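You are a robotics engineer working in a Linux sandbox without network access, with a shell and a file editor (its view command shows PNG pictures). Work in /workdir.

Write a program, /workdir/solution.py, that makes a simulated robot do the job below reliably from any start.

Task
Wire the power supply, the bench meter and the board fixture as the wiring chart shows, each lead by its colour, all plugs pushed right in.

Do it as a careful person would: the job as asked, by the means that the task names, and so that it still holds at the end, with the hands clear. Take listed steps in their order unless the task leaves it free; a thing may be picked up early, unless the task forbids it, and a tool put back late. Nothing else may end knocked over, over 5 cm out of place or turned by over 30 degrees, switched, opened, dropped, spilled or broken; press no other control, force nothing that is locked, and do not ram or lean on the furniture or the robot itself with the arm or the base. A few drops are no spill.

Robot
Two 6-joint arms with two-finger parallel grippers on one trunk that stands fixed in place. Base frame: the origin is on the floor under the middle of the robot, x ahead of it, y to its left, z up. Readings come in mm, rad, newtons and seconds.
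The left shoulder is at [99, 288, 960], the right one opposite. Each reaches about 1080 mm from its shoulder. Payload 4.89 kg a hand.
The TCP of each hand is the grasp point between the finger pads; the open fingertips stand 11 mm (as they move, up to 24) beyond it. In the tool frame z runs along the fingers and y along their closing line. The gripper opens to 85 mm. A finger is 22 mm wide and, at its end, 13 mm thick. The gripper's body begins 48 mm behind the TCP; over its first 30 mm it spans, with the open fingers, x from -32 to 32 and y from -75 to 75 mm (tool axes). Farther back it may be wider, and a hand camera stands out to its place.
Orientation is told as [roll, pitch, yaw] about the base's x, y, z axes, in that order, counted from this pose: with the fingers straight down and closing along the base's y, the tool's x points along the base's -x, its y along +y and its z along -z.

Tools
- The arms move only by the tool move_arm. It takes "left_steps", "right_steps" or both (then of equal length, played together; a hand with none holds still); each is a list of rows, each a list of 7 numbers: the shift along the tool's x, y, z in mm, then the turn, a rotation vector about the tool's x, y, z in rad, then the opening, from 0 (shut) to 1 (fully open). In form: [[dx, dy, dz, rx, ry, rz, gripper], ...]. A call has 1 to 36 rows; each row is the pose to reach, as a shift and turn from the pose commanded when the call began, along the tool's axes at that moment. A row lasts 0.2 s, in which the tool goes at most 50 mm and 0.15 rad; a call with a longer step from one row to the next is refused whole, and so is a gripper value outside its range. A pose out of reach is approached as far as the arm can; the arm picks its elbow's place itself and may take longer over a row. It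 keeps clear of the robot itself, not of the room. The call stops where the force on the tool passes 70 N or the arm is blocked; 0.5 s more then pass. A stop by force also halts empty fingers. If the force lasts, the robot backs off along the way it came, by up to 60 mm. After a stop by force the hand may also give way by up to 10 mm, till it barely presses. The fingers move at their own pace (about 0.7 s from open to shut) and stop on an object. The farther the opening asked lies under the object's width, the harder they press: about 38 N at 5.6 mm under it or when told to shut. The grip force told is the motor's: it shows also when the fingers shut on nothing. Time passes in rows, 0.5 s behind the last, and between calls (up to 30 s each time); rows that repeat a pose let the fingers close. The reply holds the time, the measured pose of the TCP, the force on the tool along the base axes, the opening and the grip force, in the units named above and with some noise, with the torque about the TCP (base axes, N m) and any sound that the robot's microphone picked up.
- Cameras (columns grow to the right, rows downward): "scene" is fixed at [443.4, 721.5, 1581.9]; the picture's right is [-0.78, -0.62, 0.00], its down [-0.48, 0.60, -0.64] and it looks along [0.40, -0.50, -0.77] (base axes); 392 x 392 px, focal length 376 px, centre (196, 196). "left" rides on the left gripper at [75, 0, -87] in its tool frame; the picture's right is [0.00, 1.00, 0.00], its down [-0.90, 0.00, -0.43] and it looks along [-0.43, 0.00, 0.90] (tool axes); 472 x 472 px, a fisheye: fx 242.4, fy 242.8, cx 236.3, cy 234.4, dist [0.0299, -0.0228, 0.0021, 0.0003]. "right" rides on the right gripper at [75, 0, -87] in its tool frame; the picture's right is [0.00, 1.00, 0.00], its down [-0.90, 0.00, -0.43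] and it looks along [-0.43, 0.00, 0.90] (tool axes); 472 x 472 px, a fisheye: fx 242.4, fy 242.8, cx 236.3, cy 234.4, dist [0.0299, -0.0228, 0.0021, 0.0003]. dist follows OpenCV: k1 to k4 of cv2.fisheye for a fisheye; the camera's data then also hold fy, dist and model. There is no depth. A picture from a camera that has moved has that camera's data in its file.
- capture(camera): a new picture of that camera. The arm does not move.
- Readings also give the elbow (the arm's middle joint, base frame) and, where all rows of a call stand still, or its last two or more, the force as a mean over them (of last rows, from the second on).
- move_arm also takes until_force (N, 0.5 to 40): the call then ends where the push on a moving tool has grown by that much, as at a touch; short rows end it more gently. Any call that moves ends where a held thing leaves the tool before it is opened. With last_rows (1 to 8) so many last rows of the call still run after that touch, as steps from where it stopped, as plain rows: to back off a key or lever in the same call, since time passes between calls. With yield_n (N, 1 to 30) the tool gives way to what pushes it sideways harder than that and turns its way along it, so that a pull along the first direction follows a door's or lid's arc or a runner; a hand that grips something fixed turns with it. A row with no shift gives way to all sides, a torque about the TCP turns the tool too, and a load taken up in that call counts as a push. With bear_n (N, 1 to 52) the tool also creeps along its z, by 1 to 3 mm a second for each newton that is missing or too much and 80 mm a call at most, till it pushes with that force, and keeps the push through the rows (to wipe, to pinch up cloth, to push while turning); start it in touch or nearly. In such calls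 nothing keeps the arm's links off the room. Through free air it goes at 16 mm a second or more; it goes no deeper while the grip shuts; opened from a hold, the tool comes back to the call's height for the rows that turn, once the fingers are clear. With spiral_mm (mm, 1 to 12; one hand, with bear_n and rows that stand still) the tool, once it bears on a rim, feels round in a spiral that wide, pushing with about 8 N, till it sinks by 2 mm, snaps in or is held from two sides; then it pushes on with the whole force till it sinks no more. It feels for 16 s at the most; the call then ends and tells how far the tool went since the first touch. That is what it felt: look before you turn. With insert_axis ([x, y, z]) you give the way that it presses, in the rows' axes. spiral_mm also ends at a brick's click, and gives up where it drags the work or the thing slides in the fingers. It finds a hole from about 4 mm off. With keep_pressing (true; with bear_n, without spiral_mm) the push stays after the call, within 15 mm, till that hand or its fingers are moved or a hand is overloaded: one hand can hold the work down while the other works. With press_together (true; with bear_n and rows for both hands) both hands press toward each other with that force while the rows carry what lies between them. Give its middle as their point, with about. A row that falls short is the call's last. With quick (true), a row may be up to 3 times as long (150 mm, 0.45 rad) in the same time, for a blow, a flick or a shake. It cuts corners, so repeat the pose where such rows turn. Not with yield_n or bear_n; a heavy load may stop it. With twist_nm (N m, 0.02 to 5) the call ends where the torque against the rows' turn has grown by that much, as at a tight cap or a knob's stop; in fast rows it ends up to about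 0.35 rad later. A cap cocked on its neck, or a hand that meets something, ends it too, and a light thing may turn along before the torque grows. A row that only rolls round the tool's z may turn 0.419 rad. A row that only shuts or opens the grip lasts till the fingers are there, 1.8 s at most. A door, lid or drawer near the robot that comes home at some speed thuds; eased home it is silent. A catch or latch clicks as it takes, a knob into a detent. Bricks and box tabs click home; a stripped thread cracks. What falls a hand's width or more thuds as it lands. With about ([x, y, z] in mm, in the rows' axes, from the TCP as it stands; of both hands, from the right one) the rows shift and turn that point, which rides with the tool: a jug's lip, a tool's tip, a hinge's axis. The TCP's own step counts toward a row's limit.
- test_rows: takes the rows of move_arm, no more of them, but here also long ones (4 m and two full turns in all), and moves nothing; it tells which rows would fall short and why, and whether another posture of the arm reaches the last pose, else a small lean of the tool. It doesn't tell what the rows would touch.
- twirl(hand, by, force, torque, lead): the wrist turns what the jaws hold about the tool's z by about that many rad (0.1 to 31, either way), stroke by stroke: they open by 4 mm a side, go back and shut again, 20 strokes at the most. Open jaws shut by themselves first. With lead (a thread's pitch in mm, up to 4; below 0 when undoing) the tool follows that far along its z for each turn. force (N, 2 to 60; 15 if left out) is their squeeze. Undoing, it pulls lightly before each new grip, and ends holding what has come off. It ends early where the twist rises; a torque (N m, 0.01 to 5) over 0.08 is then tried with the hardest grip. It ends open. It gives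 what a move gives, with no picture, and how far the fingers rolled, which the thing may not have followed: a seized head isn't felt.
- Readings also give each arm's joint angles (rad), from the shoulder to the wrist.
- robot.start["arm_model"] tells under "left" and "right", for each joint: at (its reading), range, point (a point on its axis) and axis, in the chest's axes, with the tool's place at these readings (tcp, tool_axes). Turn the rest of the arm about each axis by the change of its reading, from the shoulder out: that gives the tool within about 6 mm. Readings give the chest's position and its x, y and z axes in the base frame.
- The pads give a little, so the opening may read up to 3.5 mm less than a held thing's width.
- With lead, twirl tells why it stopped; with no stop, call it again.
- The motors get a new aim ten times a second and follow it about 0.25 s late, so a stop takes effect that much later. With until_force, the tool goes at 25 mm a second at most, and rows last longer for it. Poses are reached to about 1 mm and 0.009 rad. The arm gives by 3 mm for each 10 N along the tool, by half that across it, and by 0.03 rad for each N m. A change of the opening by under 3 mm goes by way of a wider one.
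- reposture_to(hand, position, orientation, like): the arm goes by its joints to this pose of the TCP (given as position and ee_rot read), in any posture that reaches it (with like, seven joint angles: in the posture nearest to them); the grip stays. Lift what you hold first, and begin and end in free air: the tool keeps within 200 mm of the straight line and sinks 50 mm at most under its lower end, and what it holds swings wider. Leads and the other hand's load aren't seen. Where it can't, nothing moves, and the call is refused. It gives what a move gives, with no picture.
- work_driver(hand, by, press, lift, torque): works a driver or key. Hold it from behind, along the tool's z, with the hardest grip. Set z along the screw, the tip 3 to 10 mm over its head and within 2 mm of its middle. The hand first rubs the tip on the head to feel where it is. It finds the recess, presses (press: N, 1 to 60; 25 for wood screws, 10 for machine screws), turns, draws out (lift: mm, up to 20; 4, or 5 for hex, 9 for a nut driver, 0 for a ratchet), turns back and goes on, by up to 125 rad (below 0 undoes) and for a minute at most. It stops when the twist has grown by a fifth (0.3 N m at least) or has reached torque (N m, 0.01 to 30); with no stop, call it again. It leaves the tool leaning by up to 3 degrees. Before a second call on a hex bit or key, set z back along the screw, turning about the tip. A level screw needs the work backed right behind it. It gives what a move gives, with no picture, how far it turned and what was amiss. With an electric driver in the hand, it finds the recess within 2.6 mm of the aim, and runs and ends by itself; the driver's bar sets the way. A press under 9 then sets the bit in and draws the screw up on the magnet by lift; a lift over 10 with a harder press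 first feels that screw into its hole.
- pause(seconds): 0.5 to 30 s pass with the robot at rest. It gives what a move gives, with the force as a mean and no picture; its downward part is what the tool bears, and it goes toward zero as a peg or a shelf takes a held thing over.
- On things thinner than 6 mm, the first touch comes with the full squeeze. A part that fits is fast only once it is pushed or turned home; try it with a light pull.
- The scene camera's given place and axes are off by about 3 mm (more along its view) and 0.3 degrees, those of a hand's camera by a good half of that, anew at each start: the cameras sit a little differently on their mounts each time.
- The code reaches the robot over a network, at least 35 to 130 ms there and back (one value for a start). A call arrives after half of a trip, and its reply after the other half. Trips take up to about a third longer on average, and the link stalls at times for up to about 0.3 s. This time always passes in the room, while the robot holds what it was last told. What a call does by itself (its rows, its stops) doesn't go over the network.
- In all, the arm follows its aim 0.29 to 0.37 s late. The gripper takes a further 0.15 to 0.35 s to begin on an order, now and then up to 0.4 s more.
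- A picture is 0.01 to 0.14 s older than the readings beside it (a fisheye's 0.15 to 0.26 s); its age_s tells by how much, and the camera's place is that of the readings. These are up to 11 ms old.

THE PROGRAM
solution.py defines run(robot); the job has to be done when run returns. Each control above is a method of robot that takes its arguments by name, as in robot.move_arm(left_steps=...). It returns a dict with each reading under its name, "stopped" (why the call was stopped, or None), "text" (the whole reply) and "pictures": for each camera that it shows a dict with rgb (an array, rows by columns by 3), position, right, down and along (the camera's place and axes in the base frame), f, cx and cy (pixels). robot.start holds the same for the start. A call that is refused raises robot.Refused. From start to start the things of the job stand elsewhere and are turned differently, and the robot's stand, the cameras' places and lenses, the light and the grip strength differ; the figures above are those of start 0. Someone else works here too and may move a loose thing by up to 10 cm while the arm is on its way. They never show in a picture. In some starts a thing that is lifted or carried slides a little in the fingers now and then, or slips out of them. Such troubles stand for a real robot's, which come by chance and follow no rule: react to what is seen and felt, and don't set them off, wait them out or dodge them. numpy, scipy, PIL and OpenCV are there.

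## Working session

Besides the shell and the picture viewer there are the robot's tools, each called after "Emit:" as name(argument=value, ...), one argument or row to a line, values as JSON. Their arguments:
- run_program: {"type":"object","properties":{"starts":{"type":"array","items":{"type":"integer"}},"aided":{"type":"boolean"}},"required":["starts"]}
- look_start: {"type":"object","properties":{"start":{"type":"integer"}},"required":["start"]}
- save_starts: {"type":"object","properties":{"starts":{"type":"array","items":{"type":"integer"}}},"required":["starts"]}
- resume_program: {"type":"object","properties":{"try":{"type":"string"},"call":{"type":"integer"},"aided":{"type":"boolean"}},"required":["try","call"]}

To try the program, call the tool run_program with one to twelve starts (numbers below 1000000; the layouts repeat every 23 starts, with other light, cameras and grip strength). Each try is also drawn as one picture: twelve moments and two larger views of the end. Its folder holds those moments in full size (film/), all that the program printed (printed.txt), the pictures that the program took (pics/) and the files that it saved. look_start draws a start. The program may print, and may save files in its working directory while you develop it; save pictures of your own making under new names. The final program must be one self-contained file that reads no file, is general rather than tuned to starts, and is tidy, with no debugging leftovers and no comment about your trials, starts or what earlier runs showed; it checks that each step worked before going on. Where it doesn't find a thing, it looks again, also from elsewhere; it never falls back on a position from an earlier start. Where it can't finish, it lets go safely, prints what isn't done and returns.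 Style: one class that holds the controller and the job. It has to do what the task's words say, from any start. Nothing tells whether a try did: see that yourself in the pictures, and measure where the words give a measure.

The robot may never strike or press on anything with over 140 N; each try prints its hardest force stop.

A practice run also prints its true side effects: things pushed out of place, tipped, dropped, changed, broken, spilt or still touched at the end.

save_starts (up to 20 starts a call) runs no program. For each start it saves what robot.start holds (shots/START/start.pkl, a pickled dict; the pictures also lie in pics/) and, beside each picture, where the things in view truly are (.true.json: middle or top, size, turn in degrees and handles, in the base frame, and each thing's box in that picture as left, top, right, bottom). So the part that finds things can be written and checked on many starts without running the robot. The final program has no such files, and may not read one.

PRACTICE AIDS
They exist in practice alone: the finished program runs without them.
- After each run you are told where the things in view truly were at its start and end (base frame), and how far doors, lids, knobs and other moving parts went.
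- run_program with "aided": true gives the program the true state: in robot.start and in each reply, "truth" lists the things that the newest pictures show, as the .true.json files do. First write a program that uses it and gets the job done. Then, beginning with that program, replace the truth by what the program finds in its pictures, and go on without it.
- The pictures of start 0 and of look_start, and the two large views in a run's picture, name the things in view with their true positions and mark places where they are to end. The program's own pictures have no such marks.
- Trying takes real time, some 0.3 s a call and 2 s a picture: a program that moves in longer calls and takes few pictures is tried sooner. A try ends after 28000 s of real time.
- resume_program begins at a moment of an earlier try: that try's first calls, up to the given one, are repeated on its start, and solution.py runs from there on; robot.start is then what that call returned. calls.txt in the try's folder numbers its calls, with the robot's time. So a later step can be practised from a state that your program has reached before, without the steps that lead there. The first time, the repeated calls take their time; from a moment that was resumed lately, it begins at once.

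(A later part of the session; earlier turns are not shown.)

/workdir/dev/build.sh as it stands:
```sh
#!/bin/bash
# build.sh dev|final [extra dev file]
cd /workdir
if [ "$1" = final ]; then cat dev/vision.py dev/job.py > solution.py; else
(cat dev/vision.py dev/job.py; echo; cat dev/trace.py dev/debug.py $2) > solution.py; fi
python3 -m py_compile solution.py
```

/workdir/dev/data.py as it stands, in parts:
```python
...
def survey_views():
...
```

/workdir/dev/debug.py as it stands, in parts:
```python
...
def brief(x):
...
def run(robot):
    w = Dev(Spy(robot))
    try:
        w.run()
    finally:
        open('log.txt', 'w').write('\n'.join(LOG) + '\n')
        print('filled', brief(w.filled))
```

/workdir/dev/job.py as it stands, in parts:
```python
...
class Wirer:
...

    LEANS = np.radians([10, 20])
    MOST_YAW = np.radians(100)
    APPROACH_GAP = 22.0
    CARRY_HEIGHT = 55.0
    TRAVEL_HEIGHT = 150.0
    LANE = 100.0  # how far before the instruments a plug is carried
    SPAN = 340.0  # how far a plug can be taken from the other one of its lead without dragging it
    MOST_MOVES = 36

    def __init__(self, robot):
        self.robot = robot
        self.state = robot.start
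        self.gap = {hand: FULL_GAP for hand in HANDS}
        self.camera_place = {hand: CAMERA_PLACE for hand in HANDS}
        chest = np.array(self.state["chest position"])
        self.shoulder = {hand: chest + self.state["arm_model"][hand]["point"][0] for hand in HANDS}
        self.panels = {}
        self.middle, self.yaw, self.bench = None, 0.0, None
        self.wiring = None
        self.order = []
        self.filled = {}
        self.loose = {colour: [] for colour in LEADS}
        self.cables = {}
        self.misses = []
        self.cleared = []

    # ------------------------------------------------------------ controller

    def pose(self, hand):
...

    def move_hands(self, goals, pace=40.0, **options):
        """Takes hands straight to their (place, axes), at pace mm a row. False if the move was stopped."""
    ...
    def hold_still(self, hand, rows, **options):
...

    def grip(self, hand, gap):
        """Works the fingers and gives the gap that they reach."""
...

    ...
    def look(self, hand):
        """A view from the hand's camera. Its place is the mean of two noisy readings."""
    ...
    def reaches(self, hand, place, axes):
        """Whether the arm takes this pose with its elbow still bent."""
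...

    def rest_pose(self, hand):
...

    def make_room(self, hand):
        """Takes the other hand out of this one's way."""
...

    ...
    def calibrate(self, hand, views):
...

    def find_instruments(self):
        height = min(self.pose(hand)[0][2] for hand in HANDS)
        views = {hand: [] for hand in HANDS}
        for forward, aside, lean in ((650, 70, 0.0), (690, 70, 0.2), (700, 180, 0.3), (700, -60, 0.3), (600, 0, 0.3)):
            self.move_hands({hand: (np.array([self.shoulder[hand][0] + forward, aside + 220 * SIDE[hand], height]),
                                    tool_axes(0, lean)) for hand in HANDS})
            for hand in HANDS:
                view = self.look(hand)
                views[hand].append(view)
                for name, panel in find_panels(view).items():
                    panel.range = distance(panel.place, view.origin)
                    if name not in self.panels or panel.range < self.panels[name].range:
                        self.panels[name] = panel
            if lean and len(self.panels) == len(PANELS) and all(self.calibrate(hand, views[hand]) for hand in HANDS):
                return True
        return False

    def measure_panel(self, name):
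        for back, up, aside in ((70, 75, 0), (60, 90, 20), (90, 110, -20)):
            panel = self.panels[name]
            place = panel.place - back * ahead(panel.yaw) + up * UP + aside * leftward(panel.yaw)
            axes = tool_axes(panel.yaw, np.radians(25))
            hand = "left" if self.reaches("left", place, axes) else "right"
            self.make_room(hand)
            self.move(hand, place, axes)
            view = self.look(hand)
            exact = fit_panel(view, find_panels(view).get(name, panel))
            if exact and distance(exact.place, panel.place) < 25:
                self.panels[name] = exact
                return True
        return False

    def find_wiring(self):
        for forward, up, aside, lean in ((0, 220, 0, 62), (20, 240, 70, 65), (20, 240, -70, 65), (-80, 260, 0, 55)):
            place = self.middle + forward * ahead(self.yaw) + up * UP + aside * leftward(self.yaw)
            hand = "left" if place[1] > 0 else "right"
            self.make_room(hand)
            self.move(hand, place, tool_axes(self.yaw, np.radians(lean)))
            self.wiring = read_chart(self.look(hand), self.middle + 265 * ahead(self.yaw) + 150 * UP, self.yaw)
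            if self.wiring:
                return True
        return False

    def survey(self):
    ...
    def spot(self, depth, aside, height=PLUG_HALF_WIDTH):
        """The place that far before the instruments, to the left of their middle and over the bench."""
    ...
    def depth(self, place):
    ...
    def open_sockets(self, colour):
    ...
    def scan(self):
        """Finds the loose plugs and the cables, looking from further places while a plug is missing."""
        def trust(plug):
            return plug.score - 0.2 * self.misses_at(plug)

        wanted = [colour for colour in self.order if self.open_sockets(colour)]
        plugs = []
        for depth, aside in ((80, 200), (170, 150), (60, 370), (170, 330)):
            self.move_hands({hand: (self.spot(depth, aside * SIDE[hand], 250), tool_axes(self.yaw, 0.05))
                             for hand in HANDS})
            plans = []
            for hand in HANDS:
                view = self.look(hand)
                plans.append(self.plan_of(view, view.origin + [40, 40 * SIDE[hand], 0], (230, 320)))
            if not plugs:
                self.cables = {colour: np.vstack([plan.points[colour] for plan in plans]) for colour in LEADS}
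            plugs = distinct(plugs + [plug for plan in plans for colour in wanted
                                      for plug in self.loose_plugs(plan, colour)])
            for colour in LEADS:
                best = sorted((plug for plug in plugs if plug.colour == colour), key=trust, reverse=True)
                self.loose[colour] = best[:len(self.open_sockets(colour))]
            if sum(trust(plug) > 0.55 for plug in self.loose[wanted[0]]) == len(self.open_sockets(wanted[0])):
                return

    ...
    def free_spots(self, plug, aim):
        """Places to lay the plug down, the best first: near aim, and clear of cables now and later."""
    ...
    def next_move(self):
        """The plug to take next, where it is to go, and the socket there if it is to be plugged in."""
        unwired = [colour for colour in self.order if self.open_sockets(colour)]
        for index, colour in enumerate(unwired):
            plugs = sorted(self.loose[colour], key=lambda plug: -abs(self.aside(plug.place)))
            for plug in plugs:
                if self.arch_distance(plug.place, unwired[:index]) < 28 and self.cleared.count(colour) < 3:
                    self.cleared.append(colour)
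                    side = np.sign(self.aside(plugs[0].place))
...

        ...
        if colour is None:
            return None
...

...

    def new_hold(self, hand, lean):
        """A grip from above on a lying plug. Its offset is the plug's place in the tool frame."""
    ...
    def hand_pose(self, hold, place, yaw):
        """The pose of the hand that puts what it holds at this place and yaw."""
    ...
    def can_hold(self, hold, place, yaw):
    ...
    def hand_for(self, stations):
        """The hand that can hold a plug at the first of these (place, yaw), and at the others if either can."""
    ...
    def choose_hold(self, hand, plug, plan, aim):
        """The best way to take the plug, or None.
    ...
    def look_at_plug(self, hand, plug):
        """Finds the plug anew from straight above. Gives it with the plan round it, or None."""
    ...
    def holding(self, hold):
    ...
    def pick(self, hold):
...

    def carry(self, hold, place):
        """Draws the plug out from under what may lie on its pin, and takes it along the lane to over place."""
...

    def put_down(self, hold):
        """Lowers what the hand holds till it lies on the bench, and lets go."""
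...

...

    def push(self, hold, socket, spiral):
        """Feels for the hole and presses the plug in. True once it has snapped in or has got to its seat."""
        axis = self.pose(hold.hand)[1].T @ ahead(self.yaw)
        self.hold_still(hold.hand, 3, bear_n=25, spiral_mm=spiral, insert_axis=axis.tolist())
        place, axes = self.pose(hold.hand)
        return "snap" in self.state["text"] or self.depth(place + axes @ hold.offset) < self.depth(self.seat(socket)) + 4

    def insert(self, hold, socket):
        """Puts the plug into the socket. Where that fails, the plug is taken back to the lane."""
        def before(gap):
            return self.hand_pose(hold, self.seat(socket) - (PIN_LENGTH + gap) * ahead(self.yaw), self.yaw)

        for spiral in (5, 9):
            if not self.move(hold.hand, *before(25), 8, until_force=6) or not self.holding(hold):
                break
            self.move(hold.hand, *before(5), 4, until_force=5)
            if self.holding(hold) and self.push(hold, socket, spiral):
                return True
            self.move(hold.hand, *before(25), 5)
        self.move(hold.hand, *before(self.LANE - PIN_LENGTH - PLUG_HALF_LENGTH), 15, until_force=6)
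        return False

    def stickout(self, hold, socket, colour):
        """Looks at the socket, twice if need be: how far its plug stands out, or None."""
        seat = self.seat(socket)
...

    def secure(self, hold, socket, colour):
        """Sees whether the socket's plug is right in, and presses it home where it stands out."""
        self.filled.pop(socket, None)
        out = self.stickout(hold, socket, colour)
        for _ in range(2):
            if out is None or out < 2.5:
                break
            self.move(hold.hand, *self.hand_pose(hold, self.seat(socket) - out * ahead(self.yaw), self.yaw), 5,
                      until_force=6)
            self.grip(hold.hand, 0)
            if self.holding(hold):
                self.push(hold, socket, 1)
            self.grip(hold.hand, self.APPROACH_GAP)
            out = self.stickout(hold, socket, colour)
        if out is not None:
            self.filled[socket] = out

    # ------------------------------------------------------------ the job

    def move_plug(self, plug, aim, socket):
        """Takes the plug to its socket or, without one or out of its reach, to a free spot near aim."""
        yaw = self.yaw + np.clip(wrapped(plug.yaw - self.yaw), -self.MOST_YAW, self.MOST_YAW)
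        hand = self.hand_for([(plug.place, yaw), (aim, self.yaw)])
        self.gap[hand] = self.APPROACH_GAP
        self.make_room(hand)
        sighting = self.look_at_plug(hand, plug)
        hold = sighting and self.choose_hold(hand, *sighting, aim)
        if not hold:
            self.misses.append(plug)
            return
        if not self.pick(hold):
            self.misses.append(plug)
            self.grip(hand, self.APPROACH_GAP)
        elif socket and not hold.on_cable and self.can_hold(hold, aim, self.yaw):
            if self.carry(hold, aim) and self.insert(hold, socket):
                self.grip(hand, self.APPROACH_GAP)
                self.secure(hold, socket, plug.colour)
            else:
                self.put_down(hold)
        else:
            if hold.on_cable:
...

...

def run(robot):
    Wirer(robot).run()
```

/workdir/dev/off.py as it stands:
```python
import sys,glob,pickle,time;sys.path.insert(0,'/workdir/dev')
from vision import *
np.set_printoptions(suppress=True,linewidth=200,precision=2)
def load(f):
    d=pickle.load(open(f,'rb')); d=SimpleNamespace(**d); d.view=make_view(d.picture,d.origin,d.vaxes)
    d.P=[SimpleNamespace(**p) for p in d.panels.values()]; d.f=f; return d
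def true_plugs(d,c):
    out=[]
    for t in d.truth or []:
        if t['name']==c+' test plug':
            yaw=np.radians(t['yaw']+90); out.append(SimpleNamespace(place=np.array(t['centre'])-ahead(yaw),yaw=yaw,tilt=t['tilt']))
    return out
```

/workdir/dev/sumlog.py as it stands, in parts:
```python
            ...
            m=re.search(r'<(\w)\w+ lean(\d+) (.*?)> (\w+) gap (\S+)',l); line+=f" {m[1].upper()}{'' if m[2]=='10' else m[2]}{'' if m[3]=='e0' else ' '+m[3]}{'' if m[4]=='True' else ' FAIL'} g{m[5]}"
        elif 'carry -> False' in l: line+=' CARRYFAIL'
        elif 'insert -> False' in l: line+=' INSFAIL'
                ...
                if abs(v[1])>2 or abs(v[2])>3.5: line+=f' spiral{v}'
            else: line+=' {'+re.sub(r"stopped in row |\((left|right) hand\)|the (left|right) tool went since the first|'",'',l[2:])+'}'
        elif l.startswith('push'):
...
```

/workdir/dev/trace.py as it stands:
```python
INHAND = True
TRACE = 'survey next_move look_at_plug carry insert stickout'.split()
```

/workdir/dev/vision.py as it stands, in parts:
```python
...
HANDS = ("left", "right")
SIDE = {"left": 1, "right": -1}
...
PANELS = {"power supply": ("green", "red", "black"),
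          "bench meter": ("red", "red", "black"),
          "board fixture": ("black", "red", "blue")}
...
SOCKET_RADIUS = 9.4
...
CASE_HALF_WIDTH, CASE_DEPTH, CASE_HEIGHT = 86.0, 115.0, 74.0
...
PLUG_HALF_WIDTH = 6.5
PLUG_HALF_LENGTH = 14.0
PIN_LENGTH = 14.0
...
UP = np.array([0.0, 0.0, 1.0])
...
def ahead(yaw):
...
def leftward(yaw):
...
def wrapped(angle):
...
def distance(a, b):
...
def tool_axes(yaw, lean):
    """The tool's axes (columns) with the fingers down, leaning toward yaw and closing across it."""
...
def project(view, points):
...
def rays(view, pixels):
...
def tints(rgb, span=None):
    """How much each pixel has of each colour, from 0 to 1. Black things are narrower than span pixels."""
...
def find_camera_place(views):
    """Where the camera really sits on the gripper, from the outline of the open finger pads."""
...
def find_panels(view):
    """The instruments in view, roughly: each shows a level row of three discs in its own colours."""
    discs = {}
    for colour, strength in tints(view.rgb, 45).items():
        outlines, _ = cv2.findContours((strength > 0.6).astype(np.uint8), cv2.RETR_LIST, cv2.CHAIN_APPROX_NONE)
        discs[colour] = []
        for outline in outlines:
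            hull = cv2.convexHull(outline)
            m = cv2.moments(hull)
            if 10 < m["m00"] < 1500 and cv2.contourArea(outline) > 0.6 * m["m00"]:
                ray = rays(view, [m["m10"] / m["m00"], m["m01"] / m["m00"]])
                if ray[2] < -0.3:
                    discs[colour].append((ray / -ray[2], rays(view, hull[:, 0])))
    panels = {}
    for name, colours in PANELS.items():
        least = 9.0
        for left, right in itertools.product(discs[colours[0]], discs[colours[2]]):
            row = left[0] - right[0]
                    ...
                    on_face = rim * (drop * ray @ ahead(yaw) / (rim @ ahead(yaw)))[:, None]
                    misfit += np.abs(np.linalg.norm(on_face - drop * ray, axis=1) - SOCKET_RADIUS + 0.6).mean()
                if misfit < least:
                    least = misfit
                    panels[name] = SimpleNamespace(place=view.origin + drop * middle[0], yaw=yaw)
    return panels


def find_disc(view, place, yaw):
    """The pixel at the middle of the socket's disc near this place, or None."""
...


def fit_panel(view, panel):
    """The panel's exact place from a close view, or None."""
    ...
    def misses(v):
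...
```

Emit:
run_program(
  starts=[2,4,5,7,10,13],
  aided=true,
)

```text
start 2: the program ran to its end; ended at 586 s after 308 calls; force stops 0; side effects: none; picture: runs/011_start2/film.png
truly, at the start (base frame, mm): yellow test lead middle [737.0, 454.0, 743.0]; yellow test plug middle [870.0, 514.0, 746.0], turned -101.0 degrees; yellow test plug middle [836.0, 347.0, 746.0], turned -101.0 degrees; black test lead middle [613.0, 65.0, 742.0]; black test plug middle [682.0, 193.0, 746.0], turned -64.0 degrees; black test plug middle [756.0, 40.0, 746.0], turned -64.0 degrees; red test lead middle [728.0, -143.0, 743.0]; red test plug middle [812.0, -25.0, 746.0], turned -71.0 degrees; red test plug middle [867.0, -186.0, 746.0], turned -71.0 degrees
truly, at the end (base frame, mm): yellow test lead middle [756.0, 19.0, 758.0]; yellow test plug middle [872.0, 95.0, 780.0], turned -90.0 degrees; yellow test plug middle [872.0, -60.0, 780.0], turned -90.0 degrees; black test lead middle [781.0, 139.0, 757.0]; black test plug middle [872.0, 295.0, 780.0], turned -90.0 degrees; black test plug middle [872.0, -15.0, 780.0], turned -90.0 degrees; red test lead middle [759.0, 239.0, 757.0]; red test plug middle [872.0, 340.0, 780.0], turned -90.0 degrees; red test plug middle [872.0, 140.0, 780.0], turned -90.0 degrees
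filled [0.50 -0.50 0.50 0.50 0.50 0.50]

start 4: the program ran to its end; ended at 538 s after 299 calls; force stops 0; side effects: none; picture: runs/011_start4/film.png
truly, at the start (base frame, mm): yellow test lead middle [681.0, 327.0, 743.0]; yellow test plug middle [825.0, 336.0, 746.0], turned -122.0 degrees; yellow test plug middle [736.0, 192.0, 747.0], turned -123.0 degrees; black test lead middle [693.0, 150.0, 743.0]; black test plug middle [798.0, 250.0, 746.0], turned -82.0 degrees; black test plug middle [821.0, 81.0, 746.0], turned -82.0 degrees; red test lead middle [753.0, -267.0, 743.0]; red test plug middle [803.0, -130.0, 746.0], turned -56.0 degrees; red test plug middle [898.0, -271.0, 746.0], turned -56.0 degrees
truly, at the end (base frame, mm): yellow test lead middle [756.0, 19.0, 758.0]; yellow test plug middle [872.0, 95.0, 780.0], turned -90.0 degrees; yellow test plug middle [872.0, -60.0, 780.0], turned -90.0 degrees; black test lead middle [781.0, 139.0, 757.0]; black test plug middle [872.0, 295.0, 780.0], turned -90.0 degrees; black test plug middle [872.0, -15.0, 780.0], turned -90.0 degrees; red test lead middle [759.0, 239.0, 758.0]; red test plug middle [872.0, 340.0, 780.0], turned -90.0 degrees; red test plug middle [872.0, 140.0, 780.0], turned -90.0 degrees
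filled [1.50 0.50 0.50 0.50 -0.50 1.00]

start 5: the program ran to its end; ended at 676 s after 367 calls; force stops 0; side effects: none; picture: runs/011_start5/film.png
truly, at the start (base frame, mm): yellow test lead middle [662.0, 342.0, 743.0]; yellow test plug middle [764.0, 446.0, 746.0], turned -80.0 degrees; yellow test plug middle [792.0, 278.0, 746.0], turned -80.0 degrees; black test lead middle [680.0, 34.0, 743.0]; black test plug middle [779.0, 140.0, 746.0], turned -79.0 degrees; black test plug middle [812.0, -26.0, 746.0], turned -79.0 degrees; red test lead middle [670.0, -236.0, 743.0]; red test plug middle [761.0, -122.0, 746.0], turned -75.0 degrees; red test plug middle [806.0, -286.0, 746.0], turned -75.0 degrees
truly, at the end (base frame, mm): yellow test lead middle [756.0, -34.0, 758.0]; yellow test plug middle [872.0, 45.0, 780.0], turned -90.0 degrees; yellow test plug middle [872.0, -110.0, 780.0], turned -90.0 degrees; black test lead middle [781.0, 91.0, 757.0]; black test plug middle [872.0, 245.0, 780.0], turned -90.0 degrees; black test plug middle [872.0, -65.0, 780.0], turned -90.0 degrees; red test lead middle [759.0, 188.0, 757.0]; red test plug middle [872.0, 290.0, 780.0], turned -90.0 degrees; red test plug middle [872.0, 90.0, 780.0], turned -90.0 degrees
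filled [0.50 0.50 -0.00 1.00 0.00 0.00]

start 7: the program ran to its end; ended at 520 s after 276 calls; force stops 0; side effects: none; picture: runs/011_start7/film.png
truly, at the start (base frame, mm): yellow test lead middle [691.0, 204.0, 743.0]; yellow test plug middle [730.0, 344.0, 746.0], turned -52.0 degrees; yellow test plug middle [836.0, 211.0, 746.0], turned -52.0 degrees; black test lead middle [634.0, -14.0, 742.0]; black test plug middle [714.0, 108.0, 746.0], turned -69.0 degrees; black test plug middle [774.0, -51.0, 746.0], turned -69.0 degrees; red test lead middle [668.0, -208.0, 743.0]; red test plug middle [809.0, -173.0, 746.0], turned -112.0 degrees; red test plug middle [746.0, -331.0, 746.0], turned -112.0 degrees
truly, at the end (base frame, mm): yellow test lead middle [756.0, -81.0, 758.0]; yellow test plug middle [872.0, -5.0, 780.0], turned -90.0 degrees; yellow test plug middle [872.0, -160.0, 780.0], turned -90.0 degrees; black test lead middle [781.0, 39.0, 757.0]; black test plug middle [872.0, 194.0, 780.0], turned -90.0 degrees; black test plug middle [872.0, -115.0, 780.0], turned -90.0 degrees; red test lead middle [759.0, 138.0, 758.0]; red test plug middle [872.0, 240.0, 780.0], turned -90.0 degrees; red test plug middle [872.0, 40.0, 780.0], turned -90.0 degrees
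filled [-0.50 -0.50 -1.00 0.50 0.50 -0.50]

start 10: the program ran to its end; ended at 497 s after 274 calls; force stops 0; side effects: none; picture: runs/011_start10/film.png
truly, at the start (base frame, mm): yellow test lead middle [653.0, 295.0, 743.0]; yellow test plug middle [787.0, 350.0, 746.0], turned -104.0 degrees; yellow test plug middle [747.0, 185.0, 746.0], turned -104.0 degrees; black test lead middle [595.0, -54.0, 740.0]; black test plug middle [714.0, 29.0, 746.0], turned -91.0 degrees; black test plug middle [711.0, -141.0, 746.0], turned -91.0 degrees; red test lead middle [703.0, -334.0, 743.0]; red test plug middle [757.0, -199.0, 746.0], turned -57.0 degrees; red test plug middle [848.0, -342.0, 746.0], turned -57.0 degrees
truly, at the end (base frame, mm): yellow test lead middle [756.0, -81.0, 758.0]; yellow test plug middle [872.0, -5.0, 780.0], turned -90.0 degrees; yellow test plug middle [872.0, -160.0, 780.0], turned -90.0 degrees; black test lead middle [782.0, 39.0, 757.0]; black test plug middle [872.0, 195.0, 780.0], turned -90.0 degrees; black test plug middle [872.0, -115.0, 780.0], turned -90.0 degrees; red test lead middle [759.0, 138.0, 758.0]; red test plug middle [872.0, 240.0, 780.0], turned -90.0 degrees; red test plug middle [872.0, 40.0, 780.0], turned -90.0 degrees
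filled [0.50 0.50 1.50 -0.00 0.50 0.00]

start 13: the program ran to its end; ended at 496 s after 275 calls; force stops 0; side effects: none; picture: runs/011_start13/film.png
truly, at the start (base frame, mm): yellow test lead middle [628.0, 345.0, 742.0]; yellow test plug middle [741.0, 437.0, 746.0], turned -86.0 degrees; yellow test plug middle [751.0, 268.0, 746.0], turned -86.0 degrees; black test lead middle [646.0, 83.0, 743.0]; black test plug middle [781.0, 136.0, 746.0], turned -105.0 degrees; black test plug middle [738.0, -29.0, 746.0], turned -105.0 degrees; red test lead middle [754.0, -308.0, 743.0]; red test plug middle [815.0, -177.0, 746.0], turned -61.0 degrees; red test plug middle [898.0, -325.0, 746.0], turned -61.0 degrees
truly, at the end (base frame, mm): yellow test lead middle [756.0, -31.0, 758.0]; yellow test plug middle [872.0, 45.0, 780.0], turned -90.0 degrees; yellow test plug middle [872.0, -110.0, 780.0], turned -90.0 degrees; black test lead middle [781.0, 91.0, 757.0]; black test plug middle [872.0, 244.0, 780.0], turned -90.0 degrees; black test plug middle [872.0, -65.0, 780.0], turned -90.0 degrees; red test lead middle [759.0, 188.0, 758.0]; red test plug middle [872.0, 290.0, 780.0], turned -90.0 degrees; red test plug middle [872.0, 90.0, 780.0], turned -90.0 degrees
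filled [-0.50 0.50 0.00 0.00 1.50 0.50]
```

```bash
cd /workdir; python3 dev/sumlog.py runs/011_start*
```

```text
== runs/011_start10
36s yel 747/186 -14° s0.96 > park 747/331: v011 L g12.9
74s bla 709/-142 -1° s0.99 > boa0: v014 R g12.6 o0
122s bla 714/34 13° s0.95 > pow2: v019 L g12.9 o-0
178s red 755/-201 32° s1.00 > park 691/91: v024 R g13.2
223s red 751/-217 -40° s0.99 > ben1: v027 R g13.3 o0
276s red 700/114 18° s0.97 > pow1: v032 L g12.8 o-0
327s yel 738/312 7° s0.93 > park 705/-49: v037 L g13.4
374s yel 741/269 45° s0.98 > ben2: v040 L g13.0 o0
430s yel 711/-70 -7° s0.99 > boa1: v045 R g13.2 o2 o0 o0 o2 o-0 o0 o0
== runs/011_start13
34s yel 750/266 3° s0.98 > park 750/379: v011 L g12.7
73s bla 779/137 -15° s0.98 > pow2: v014 L g12.8 o0
123s bla 740/-25 -44° s0.94 > boa0: v019 R g13.1 o0
169s red 815/-178 29° s0.99 > park 690/129: v024 R g12.8
215s red 761/-172 -37° s1.00 > ben1: v027 L g13.0 o0
270s red 697/147 16° s0.95 > pow1: v032 L g13.3 o-0
324s yel 750/379 18° s0.91 > park 705/-1: v037 L g13.4
372s yel 704/336 54° s0.95 > ben2: v040 L g13.2 o1
429s yel 715/-26 -10° s0.99 > boa1: v045 R g13.5 o-0 o-0 o0 o0 o0 o2 o0
== runs/011_start2
38s red 811/-25 19° s1.00 > park 811/-150: v011 R g13.4
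78s yel 834/347 -12° s0.96 > park 834/430: v014 L g13.1 {106.5 [10 : FORCE] [[0.1, -0.5, 1.4]]}
118s bla 755/39 25° s0.93 > boa0: v017 L g12.6 o0
168s bla 682/193 43° s0.88 > pow2: v022 L g13.1 o2
219s red 778/-150 -3° s0.96 > park 690/180: v027 R g13.2
264s red 780/-103 -31° s1.00 > ben1: v030 L g12.8 v031 OFF[0.8, 0.2, -3.8] t104 o1
322s red 695/200 12° s1.00 > pow1: v035 L g12.6 o-0
374s yel 779/430 0° s0.93 > park 705/50: v040 L g12.8
422s yel 751/360 42° s0.98 > ben2: v043 L e12 g13.3 o2 {493.3 [ touch: [0.3, -0.3, 0.1]] [[-9.5, -7.6, 3.3]]} o0
507s yel 713/29 -6° s0.98 > boa1: v050 L g12.6 o1 o0 o-0 o0 o0 o0 o0
== runs/011_start4
36s yel 823/338 -32° s0.96 > park 823/430: v011 L g12.5
74s yel 733/194 -34° s0.93 > park 734/430: v014 L g12.7
113s bla 819/81 6° s0.96 > boa0: v017 L g13.0 o-0
163s bla 798/246 28° s0.97 > pow2: v022 L g12.7 o-2
208s red 801/-132 34° s0.99 > park 690/180: v027 R g13.3
256s red 765/-120 -36° s1.00 > ben1: v030 L g13.1 v031 OFF[2.4, -0.2, -0.2] t97 o-0
313s red 699/201 13° s0.97 > pow1: v035 L g13.2 spiral[14.2, -2.1, 3.8] o0
364s yel 736/391 7° s0.96 > park 705/50: v040 L g13.1
409s yel 739/366 44° s0.97 > ben2: v043 L g13.0 o1
463s yel 712/29 -4° s0.98 > boa1: v048 L g12.9 o2 o2 o0 o0 o0 o-0 o1
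== runs/011_start5
47s yel 790/277 9° s0.95 > park 790/380: v017 L g12.9 {69.5 [6 : the held thing left the tool] [[-1.5, 1.0, 0.6]]} CARRYFAIL
80s yel 779/311 20° s0.96 > park 779/380: v020 L g13.0
116s bla 777/141 10° s0.99 > pow2: v023 L g12.7 o0
166s bla 811/-21 -27° s1.00 > boa0: v028 R g13.1 o1
215s red 759/-122 15° s1.00 > park 690/140: v033 R g12.7 {247.7 [10 : FORCE] [[-0.1, -0.4, 0.8]]}
258s red 738/-176 -43° s1.00 > ben1: v036 L g13.4 o0
317s red 698/157 12° s0.91 > pow1: v041 L g12.5 o-0
368s yel 781/380 21° s0.93 > park 705/-0: v046 L g13.2
417s yel 716/326 52° s0.96 > ben2: v049 L g13.1 {441.2 [6 : the held thing left the tool] [[0.3, 0.7, -0.3]]} CARRYFAIL
452s yel 725/268 22° s0.94 > ben2: v052 L e12 g12.8 v053 OFF[-2.6, 0.5, 6.2] t98 {506.7 [ touch: [-0.1, -4.7, -3.1]] [[-7.3, -3.4, 2.4]]} PUSHFAIL  short 8.9 gap 12.8 v054 OFF[-3.3, -0.2, 6.3] t98 {531.4 [ touch: [0.0, -0.7, 6.7]] [[-8.7, 3.1, 0.9]]} PUSHFAIL  short 8.0 gap 12.8 INSFAIL
549s yel 715/-12 5° s0.99 > boa1: v057 R g12.7 o2
600s yel 779/45 -23° s0.90 > ben2: v062 L e12 g13.1 o0 o0 o0 o-0 o1 o0 o0
== runs/011_start7
38s yel 834/209 37° s0.95 > park 834/329: v011 L g12.5
78s bla 772/-53 20° s0.96 > boa0: v014 R g12.7 o0
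125s bla 712/105 37° s0.91 > pow2: v019 L g12.8 o2
177s red 808/-173 -22° s0.99 > park 689/89: v024 R g13.4
223s red 710/-234 -50° s0.99 > ben1: v027 R g13.1 o-2
277s red 695/105 11° s1.00 > pow1: v032 L g12.9 o0
331s yel 777/301 28° s0.95 > park 704/-51: v037 L g12.9
378s yel 708/281 52° s0.97 > ben2: v040 L g13.2 o0
436s yel 713/-72 -4° s0.98 > boa1: v045 R g12.9 o-0 o-0 o-0 o-1 o0 o0 o-0
```

```bash
cd /workdir; python3 - <<'E'
import sys;sys.path.insert(0,'dev')
from off import *
V={'left':[],'right':[]}
for i in range(1,16):
    d=load(f'runs/011_start5/v{i:03d}.pkl'); 
    if d.who=='find_instruments':
        V[d.hand].append(d.view); print(i,d.hand,list(find_panels(d.view)),find_camera_place(V[d.hand]))
    else: print(i,d.who,d.hand)
E
python3 dev/mont.py m1.png 6 2 176,180,296,340 runs/011_start5/v024.jpg runs/011_start5/v053.jpg runs/011_start5/v054.jpg runs/011_start2/v031.jpg runs/011_start4/v031.jpg runs/011_start4/v036.jpg;  python3 dev/mont.py m2.png 4 0.8 - runs/011_start5/v00[1-4].jpg runs/011_start5/v050.jpg runs/011_start5/v052.jpg runs/011_start5/v055.jpg runs/011_start5/v062.jpg
```

```text
1 left [] [ 74.18  -0.7  -86.94]
2 right ['board fixture'] [ 75.13   0.46 -87.46]
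3 left [] [ 74.    -0.73 -86.59]
4 right ['board fixture'] [ 75.14   0.46 -87.46]
5 left [] [ 74.01  -0.73 -86.58]
6 right ['bench meter', 'board fixture'] [ 75.11   0.46 -87.46]
7 left [] [ 74.    -0.73 -86.55]
8 right ['board fixture'] [ 75.11   0.46 -87.46]
9 left ['power supply', 'bench meter'] [ 73.97  -0.7  -86.51]
10 right ['bench meter', 'board fixture'] [ 75.11   0.46 -87.46]
11 measure_panel left
12 measure_panel left
13 measure_panel left
14 find_wiring left
15 scan left
```

View /workdir/m1.png

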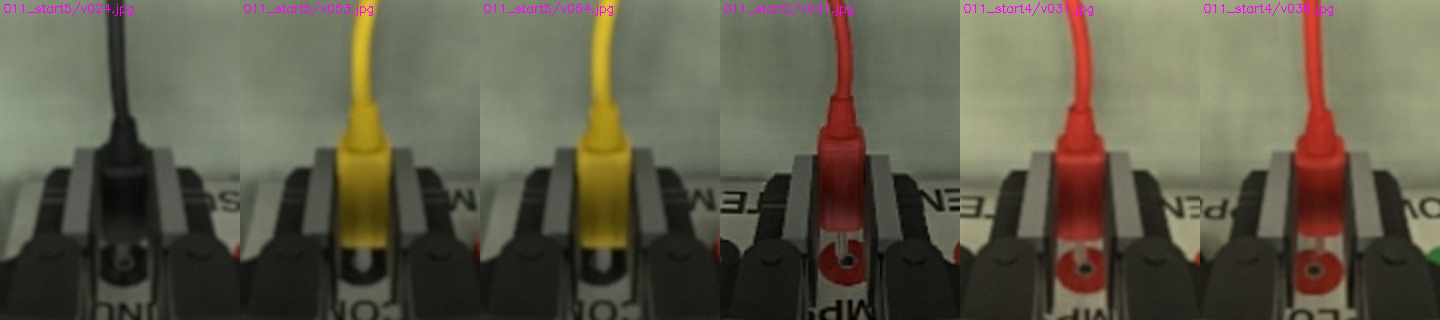

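View /workdir/m2.png

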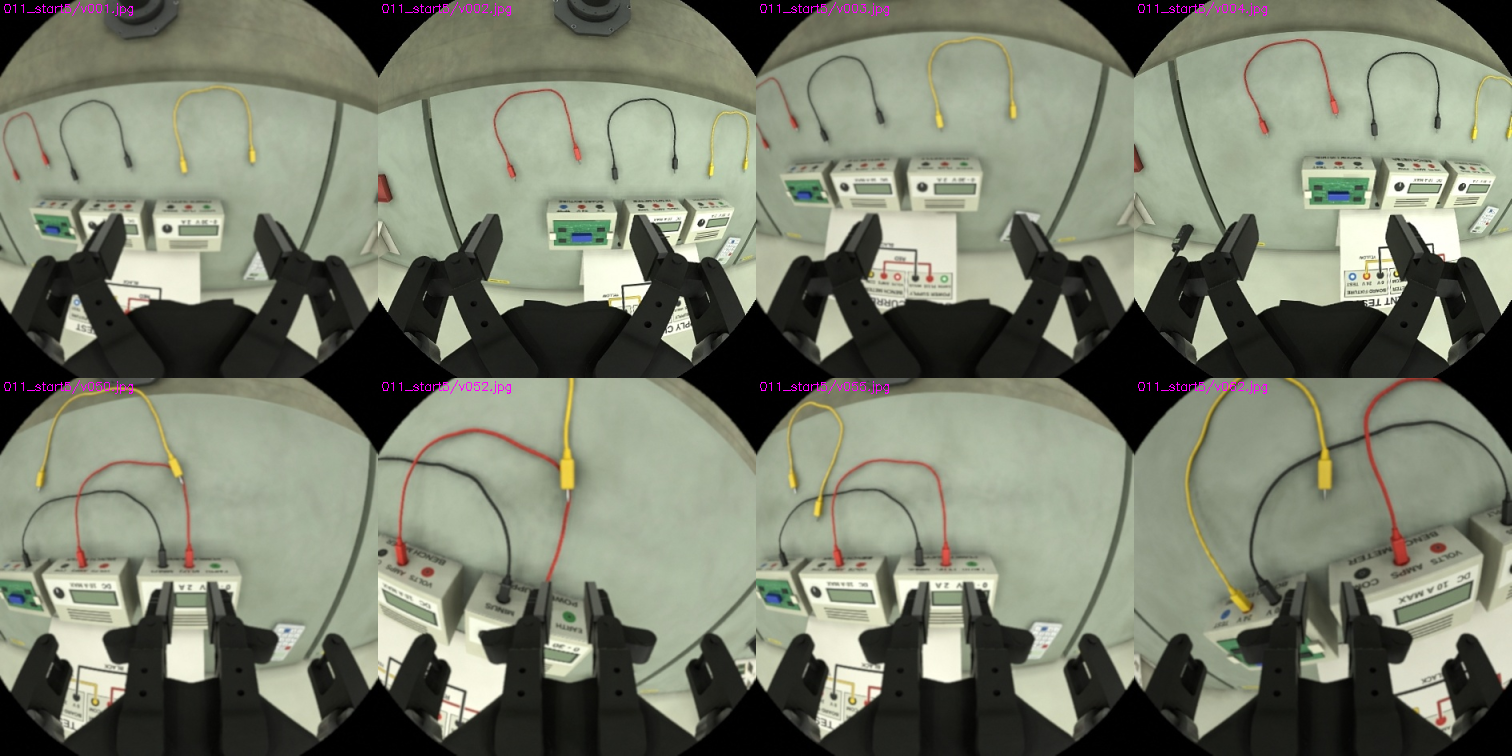

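```bash
cd /workdir; cat > /tmp/a.py <<'E'
import sys;sys.path.insert(0,'/workdir/dev')
from off import *
rows=[]
for i in (1,3,9):
    d=load(f'runs/011_start5/v{i:03d}.pkl'); c=project(d.view,np.array([885,190,780.])).astype(int)
    m=tints(d.view.rgb,45); sl=np.s_[c[1]-25:c[1]+25,c[0]-110:c[0]+110]
    rows+= [np.clip(d.view.rgb[sl]*.7,0,1),np.dstack([m['red'][sl],m['green'][sl],m['black'][sl]])]
cv2.imwrite('m1.png',cv2.resize((np.vstack(rows)[:,:,::-1]*255).astype(np.uint8),None,fx=4,fy=4,interpolation=cv2.INTER_NEAREST))
E
python3 /tmp/a.py
```

```text
(no output)
```

View /workdir/m1.png

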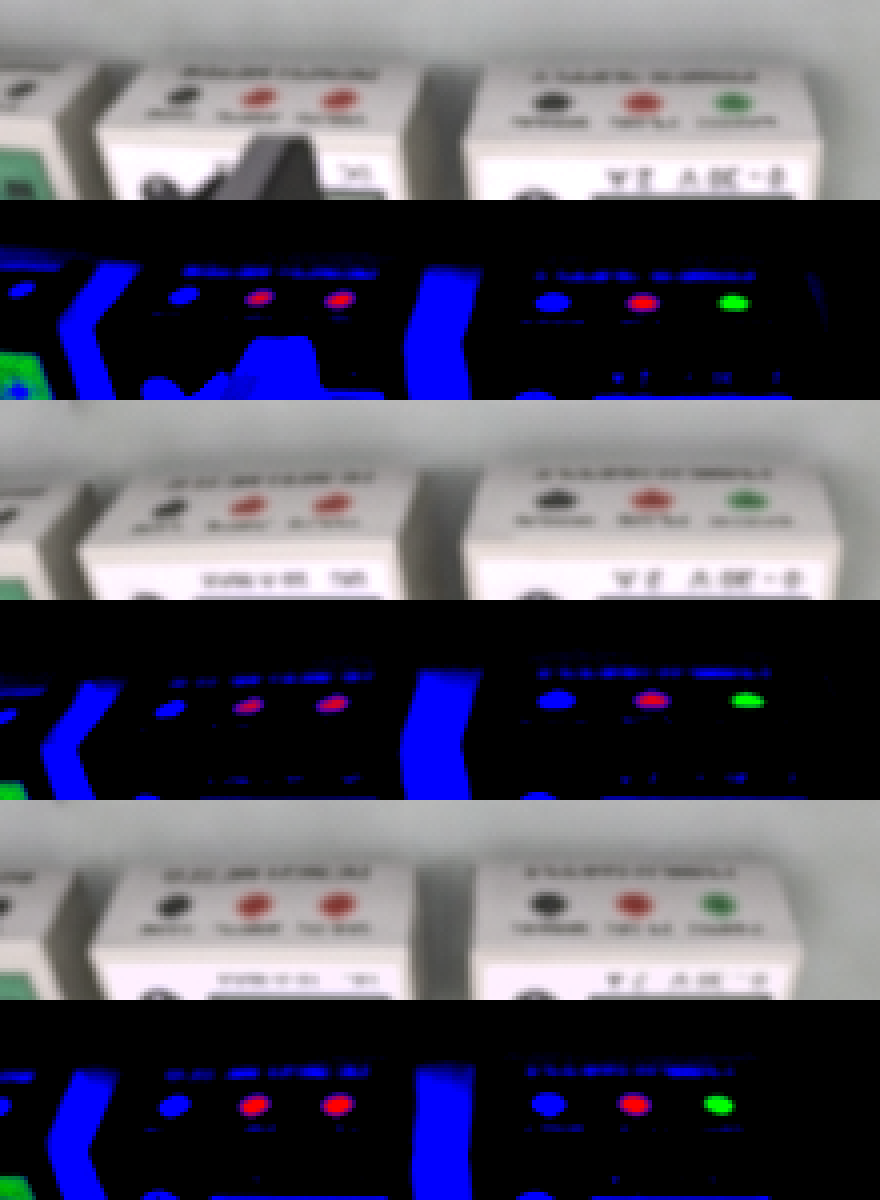

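```bash
cd /workdir; python3 - <<'E'
import pickle,glob,numpy as np
A=[]
for f in glob.glob('shots/*/start.pkl'):
    s=pickle.load(open(f,'rb')); A.append([*s['left_position'],*s['right_position'],*s['chest position']])
A=np.array(A); print(len(A),A.min(0),A.max(0),sep='\n')
s=open('dev/vision.py').read()
old=s[s.index("    discs = {}\n"):s.index("    panels = {}\n")]
new='''    discs = {}
    for colour, strength in tints(view.rgb, 45).items():
        discs[colour] = []
        enlarged = cv2.resize(strength, None, fx=3, fy=3)
        for least in (0.4, 0.7):
            for outline in cv2.findContours((enlarged > least).astype(np.uint8), cv2.RETR_LIST, cv2.CHAIN_APPROX_NONE)[0]:
                hull = cv2.convexHull(outline)
                m = cv2.moments(hull)
                if 60 < m["m00"] < 15000 and cv2.contourArea(outline) > 0.7 * m["m00"]:
                    ray = rays(view, (np.array([m["m10"], m["m01"]]) / m["m00"] - 1) / 3)
                    if ray[2] < -0.3:
                        discs[colour].append((ray / -ray[2], rays(view, (hull[:, 0] - 1) / 3)))
'''
s=s.replace(old,new).replace("axis=1) - SOCKET_RADIUS + 0.6).mean()","axis=1) - SOCKET_RADIUS).mean()").replace("        least = 9.0\n","        least = 8.0\n")
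s=s.replace("panels[name] = SimpleNamespace(place=view.origin + drop * middle[0], yaw=yaw)","panels[name] = SimpleNamespace(place=view.origin + drop * middle[0], yaw=yaw, misfit=misfit)")
open('dev/vision.py','w').write(s)
E
cat > dev/t6.py <<'E'
import sys;sys.path.insert(0,'/workdir/dev')
from data import *
import t3
L=pickle.load(open('/workdir/dev/layouts.pkl','rb'))
def views():
    if 's' in sys.argv[1]:
      for d in survey_views(): yield d.f,int(d.f[:2]),d.view
    for pat in sys.argv[2:]:
      for r in sorted(glob.glob(pat)):
        for f in sorted(glob.glob(r+'/v0[01]?.pkl')):
            d=load(f)
            if d.who in('find_instruments','measure_panel'): yield f[5:]+d.hand[0],int(r.split('start')[1]),d.view
M=[];T=[];bad=0;n=0
for f,s,v in views():
    t0=time.time(); P=find_panels(v); T.append(time.time()-t0)
    for k in PANELS:
        q=np.array([885,L[s%23]['panels'][k][1],780]); px=project(v,[q+[0,55,0],q,q-[0,55,0]])
        vis=(px[:,1]<240).all() and (np.linalg.norm(px-236,axis=1)<225).all() and abs(q[1]-v.origin[1])<230
        n+=vis
        if k in P:
            e=distance(P[k].place,q); M.append(P[k].misfit)
            if e>20: print('WRONG',f,k,P[k].place,round(P[k].misfit,1),round(q[1]-v.origin[1]))
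        elif vis: print('miss',f,k,round(q[1]-v.origin[1]))
print(n,len(M),np.percentile(M,[50,90,99]),max(T))
E
python3 dev/t6.py s 'runs/01*'
```

```text
26
[ 4.4300e+02  1.4590e+02  1.0158e+03  4.6970e+02 -2.8030e+02  1.0187e+03
 -1.4000e+00 -8.0000e-01  9.5850e+02]
[ 6.7040e+02  5.0780e+02  1.1236e+03  6.6590e+02 -5.2600e+01  1.1185e+03
  1.6000e+00  9.0000e-01  9.6170e+02]
miss 011_start5/v003.pkll bench meter -201
WRONG 011_start7/v001.pkll bench meter [893.1   26.81 767.11] 4.6 -250
150 459 [1.23 4.5  7.38] 0.5402486324310303
```

```bash
cd /workdir; python3 - <<'E'
s=open('dev/vision.py').read()
s=s.replace(", yaw=yaw, misfit=misfit)",", yaw=yaw)")
s=s.replace('''def find_disc(view''','''def in_a_row(panels):
    """Whether these are all the instruments, standing side by side."""
    places = sorted((panel.place for panel in panels.values()), key=lambda place: place[1])
    steps = np.diff(places, axis=0) if len(places) == len(PANELS) else np.zeros((1, 3))
    return bool(np.all(steps[:, 1] > 1.9 * CASE_HALF_WIDTH) and np.all(np.abs(steps[:, [0, 2]]) < [70, 30]))


def find_disc(view''')
open('dev/vision.py','w').write(s)

j=open('dev/job.py').read()
def swap(a,b,new):
    global j
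    i=j.index(a); k=j.index(b,i); j=j[:i]+new+j[k:]
swap('    def find_instruments(self):','    def find_wiring','''    def find_instruments(self):
        """Finds the instruments roughly, and where the cameras sit on the hands."""
        views = {hand: [] for hand in HANDS}
        ranges = {}
        for forward, aside, up, lean in ((630, 70, 60, 0.0), (600, 70, 60, 0.3), (620, 190, 20, 0.3),
                                         (620, -50, 20, 0.3), (660, 130, -10, 0.1), (660, 10, -10, 0.1),
                                         (560, 300, 20, 0.4), (560, -160, 20, 0.4)):
            self.move_hands({hand: (self.shoulder[hand] * [1, 0, 1] + [forward, aside + 220 * SIDE[hand], up],
                                    tool_axes(0, lean)) for hand in HANDS})
            for hand in HANDS:
                view = self.look(hand)
                views[hand].append(view)
                for name, panel in find_panels(view).items():
                    if distance(panel.place, view.origin) < ranges.get(name, np.inf):
                        ranges[name], self.panels[name] = distance(panel.place, view.origin), panel
            if lean and in_a_row(self.panels) and all(self.calibrate(hand, views[hand]) for hand in HANDS):
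                break
        return in_a_row(self.panels)

    def measure_panel(self, name):
        """Finds an instrument's sockets exactly, from close by."""
        for back, up, aside in ((70, 75, 0), (60, 90, 20), (90, 110, -20), (100, 70, 0)):
            panel = self.panels[name]
            place = panel.place - back * ahead(panel.yaw) + up * UP + aside * leftward(panel.yaw)
            axes = tool_axes(panel.yaw, np.radians(25))
            hand = "left" if self.reaches("left", place, axes) else "right"
            self.make_room(hand)
            self.move(hand, place, axes)
            view = self.look(hand)
            exact = fit_panel(view, find_panels(view).get(name, panel))
            if exact and distance(exact.place, panel.place) < 60:
                self.panels[name] = exact
                return True
        return False

''')
swap('    def carry(self, hold, place):','    def put_down','''    def lead_through(self, hold, stops, pace=15.0):
        """Takes what the hand holds through these (place, yaw). False where it snags or slips out."""
        return all(self.move(hold.hand, *self.hand_pose(hold, *stop), pace, until_force=6) and self.holding(hold)
                   for stop in stops)

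    def lift(self, hold):
        """Draws the plug out from under what may lie on its pin, and lifts it clear of the instruments."""
        start = hold.place + 3 * UP
        if hold.entry <= 0 and not hold.on_cable:
            start = start + (hold.entry - 15) * ahead(hold.yaw)
        depths = sorted({self.depth(start), max(self.depth(start), self.LANE)})
        places = [start] + [self.spot(depth, self.aside(start), self.CARRY_HEIGHT) for depth in depths]
        return self.lead_through(hold, [(place, hold.yaw) for place in places])

    def carry(self, hold, place):
        """Takes the lifted plug to over this place, or to the lane before it."""
        over = self.spot(max(self.depth(place), self.LANE), self.aside(place), self.CARRY_HEIGHT)
        return self.lead_through(hold, [(over, self.yaw)])

''')
swap('    def push(self, hold, socket, spiral):','    def stickout','''    def push(self, hold, socket, spiral):
        """Feels for the hole and presses the plug in. True once it has snapped in or has got to its seat."""
        axis = self.pose(hold.hand)[1].T @ ahead(self.yaw)
        self.hold_still(hold.hand, 3, bear_n=self.PUSH, spiral_mm=spiral, insert_axis=axis.tolist())
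        place, axes = self.pose(hold.hand)
        short = self.depth(place + axes @ hold.offset) - self.depth(self.seat(socket))
        return "snap" in self.state["text"] or short < 4

    def insert(self, hold, socket):
        """Puts the plug into the socket. Where that fails, the plug is drawn back to the lane."""
        def before(gap):
            return self.seat(socket) - (PIN_LENGTH + gap) * ahead(self.yaw), self.yaw

        for spiral in (5, 9):
            if not self.lead_through(hold, [before(25)], 8):
                break
            self.lead_through(hold, [before(5)], 4)
            if self.holding(hold) and self.push(hold, socket, spiral):
                return True
            self.move(hold.hand, *self.hand_pose(hold, *before(25)), 5)
        self.lead_through(hold, [before(self.LANE - PIN_LENGTH - PLUG_HALF_LENGTH)])
        return False

''')
swap('    def secure(self, hold','def run(robot)','''    def secure(self, hold, socket, colour):
        """Sees whether the socket's plug is right in, and presses it home where it stands out."""
        seat = self.seat(socket)
        out = self.stickout(hold, socket, colour)
        for _ in range(3):
            if out is None or out < self.MOST_STICKOUT:
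                break
            self.lead_through(hold, [(seat - out * ahead(self.yaw) + 30 * UP, self.yaw)])
            self.lead_through(hold, [(seat - out * ahead(self.yaw), self.yaw)], 5)
            self.grip(hold.hand, 0)
            if self.holding(hold):
                self.move(hold.hand, *self.hand_pose(hold, seat + 5 * ahead(self.yaw), self.yaw), 1,
                          until_force=self.PUSH)
            self.grip(hold.hand, self.APPROACH_GAP)
            out = self.stickout(hold, socket, colour)
        if out is None:
            self.filled.pop(socket, None)
        else:
            self.filled[socket] = out

    # ------------------------------------------------------------ the job

    def take(self, plug, aim):
        """Grips the plug with the hand that suits its way to aim. Gives the hold, or None."""
        yaw = self.yaw + np.clip(wrapped(plug.yaw - self.yaw), -self.MOST_YAW, self.MOST_YAW)
        hand = self.hand_for([(plug.place, yaw), (aim, self.yaw)])
        self.gap[hand] = self.APPROACH_GAP
        self.make_room(hand)
        sighting = self.look_at_plug(hand, plug)
        hold = sighting and self.choose_hold(hand, *sighting, aim)
        if hold and self.pick(hold):
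            return hold
        if hold:
            self.let_go(hold)
        self.misses.append(plug)
        return None

    def move_plug(self, plug, aim, socket):
        """Takes the plug to its socket. Without one, or where that fails, lays it on a free spot."""
        self.hold = hold = self.take(plug, aim)
        if not hold:
            return
        if not self.lift(hold):
            self.misses.append(plug)
            return
        if hold.on_cable:
            aim = self.spot(200, self.aside(hold.place) + np.copysign(70, (hold.place - plug.place) @ leftward(self.yaw)))
        elif socket:
            if not self.can_hold(hold, aim, self.yaw):
                aim = self.spot(170, self.aside(aim))
            elif not self.carry(hold, aim):
                aim = plug.place
            elif not self.insert(hold, socket):
                aim = self.spot(170, self.aside(aim))
            else:
                self.grip(hold.hand, self.APPROACH_GAP)
                self.secure(hold, socket, plug.colour)
                return
        if self.holding(hold):
            self.carry(hold, max(self.free_spots(plug, aim), key=lambda spot: self.can_hold(hold, spot, self.yaw)))

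    def check_all(self):
        """Looks at every socket again, as a later lead may have pulled on an earlier one."""
        sockets = {socket: colour for colour in LEADS for socket in self.wiring[colour]}
        for socket in sorted(sockets, key=lambda socket: self.aside(self.seat(socket))):
            seat = self.seat(socket)
            hand = self.hand_for([(seat, self.yaw)])
            self.gap[hand] = self.APPROACH_GAP
            self.make_room(hand)
            holds = [self.new_hold(hand, lean) for lean in self.LEANS]
            self.secure(max(holds, key=lambda hold: self.can_hold(hold, seat, self.yaw)), socket, sockets[socket])

    def unwired(self):
        return [colour for colour in self.order if self.open_sockets(colour)]

    def wire(self):
        """Wires the leads, the one with the widest and flattest arch first."""
        self.order = sorted(LEADS, key=lambda colour: -distance(*map(self.seat, self.wiring[colour])))
        fruitless = 0
        for _ in range(self.MOST_MOVES):
            self.scan()
            move = self.next_move()
            if move:
                self.move_plug(*move)
                self.let_go()
            fruitless += not move
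            if not move or not self.unwired():
                self.check_all()
            if not self.unwired() or fruitless == 2:
                return

    def report(self):
        if not self.wiring:
            print("Not done: the instruments or the wiring chart were not found.")
            return
        missing = [f"the {colour} plug is not right in socket {index + 1} of the {name}"
                   for colour in LEADS for name, index in self.wiring[colour]
                   if self.filled.get((name, index), np.inf) >= self.MOST_STICKOUT]
        print("Not done: " + "; ".join(missing) + "." if missing else "Done: all six plugs are right in.")

    def run(self):
        try:
            if self.survey():
                self.wire()
        except self.robot.Refused as refusal:
            print("The robot refused a move:", refusal)
            self.let_go()
        self.move_hands({hand: self.rest_pose(hand) for hand in HANDS})
        self.report()


''')
j=j.replace('''        self.hold = hold = self.take(plug, aim)
''','''        hold = self.take(plug, aim)
''').replace('''        hold = sighting and self.choose_hold(hand, *sighting, aim)
        if hold and self.pick(hold):
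            return hold
        if hold:
            self.let_go(hold)
''','''        self.hold = sighting and self.choose_hold(hand, *sighting, aim)
        if self.hold and self.pick(self.hold):
            return self.hold
''')
swap('    def put_down(self','    def push(self','''    def let_go(self):
        """Lowers what the working hand still holds till it lies on the bench, opens, and rises."""
        hold, self.hold = self.hold, None
        if not hold:
            return
        place, axes = self.pose(hold.hand)
        drop = (place + axes @ hold.offset)[2] - self.bench - PLUG_HALF_WIDTH - 1
        if self.gap[hold.hand] == 0:
            if drop > 1 and self.state[f"{hold.hand}_finger_gap"] > 0.8:
                self.move(hold.hand, place - drop * UP, axes, 5, until_force=4)
            self.grip(hold.hand, self.APPROACH_GAP)
            place, _ = self.pose(hold.hand)
        place = place + 40 * UP - 5 * axes[:, 2]
        self.move(hold.hand, place, axes, 15)
        self.move(hold.hand, self.spot(self.depth(place) + 15, self.aside(place), self.TRAVEL_HEIGHT), axes)

''')
j=j.replace("    MOST_MOVES = 36\n","    PUSH = 25.0\n    MOST_STICKOUT = 3.0\n    MOST_MOVES = 40\n")
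j=j.replace("        self.cleared = []\n","        self.cleared = []\n        self.hold = None\n")
j=j.replace("self.cleared.count(colour) < 3","self.cleared.count(colour) < 4")
j=j.replace("        wanted = [colour for colour in self.order if self.open_sockets(colour)]\n","        wanted = self.unwired()\n")
j=j.replace("        unwired = [colour for colour in self.order if self.open_sockets(colour)]\n        for index","        unwired = self.unwired()\n        for index")
j=j.replace('''            self.lead_through(hold, [(seat - out * ahead(self.yaw) + 30 * UP, self.yaw)])
            self.lead_through(hold, [(seat - out * ahead(self.yaw), self.yaw)], 5)
''','''            place, axes = self.hand_pose(hold, seat - out * ahead(self.yaw), self.yaw)
            self.move(hold.hand, place + 30 * UP, axes)
            self.move(hold.hand, place, axes, 5, until_force=6)
''')
open('dev/job.py','w').write(j)
d=open('dev/debug.py').read()
d=d.replace("        print('filled', brief(w.filled))\n","")
open('dev/debug.py','w').write(d)
open('dev/trace.py','w').write("INHAND = True\nTRACE = 'survey next_move look_at_plug lift carry insert stickout'.split()\n")
l=open('dev/sumlog.py').read()
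l=l.replace("        elif 'carry -> False'","        elif 'lift -> False' in l: line+=' LIFTFAIL'\n        elif 'survey ->' in l: print(l,end=' ')\n        elif 'carry -> False'")
l=l.replace("            else: line+=' {'","            elif re.search(r'row (9|1\\d) .*FORCE.*\\[\\[-?[012]\\.\\d, -?[012]\\.\\d, -?[012]\\.\\d\\]\\]',l): line+=' f'\n            else: line+=' {'")
open('dev/sumlog.py','w').write(l)
E
dev/build.sh dev
```

```text
(no output)
```

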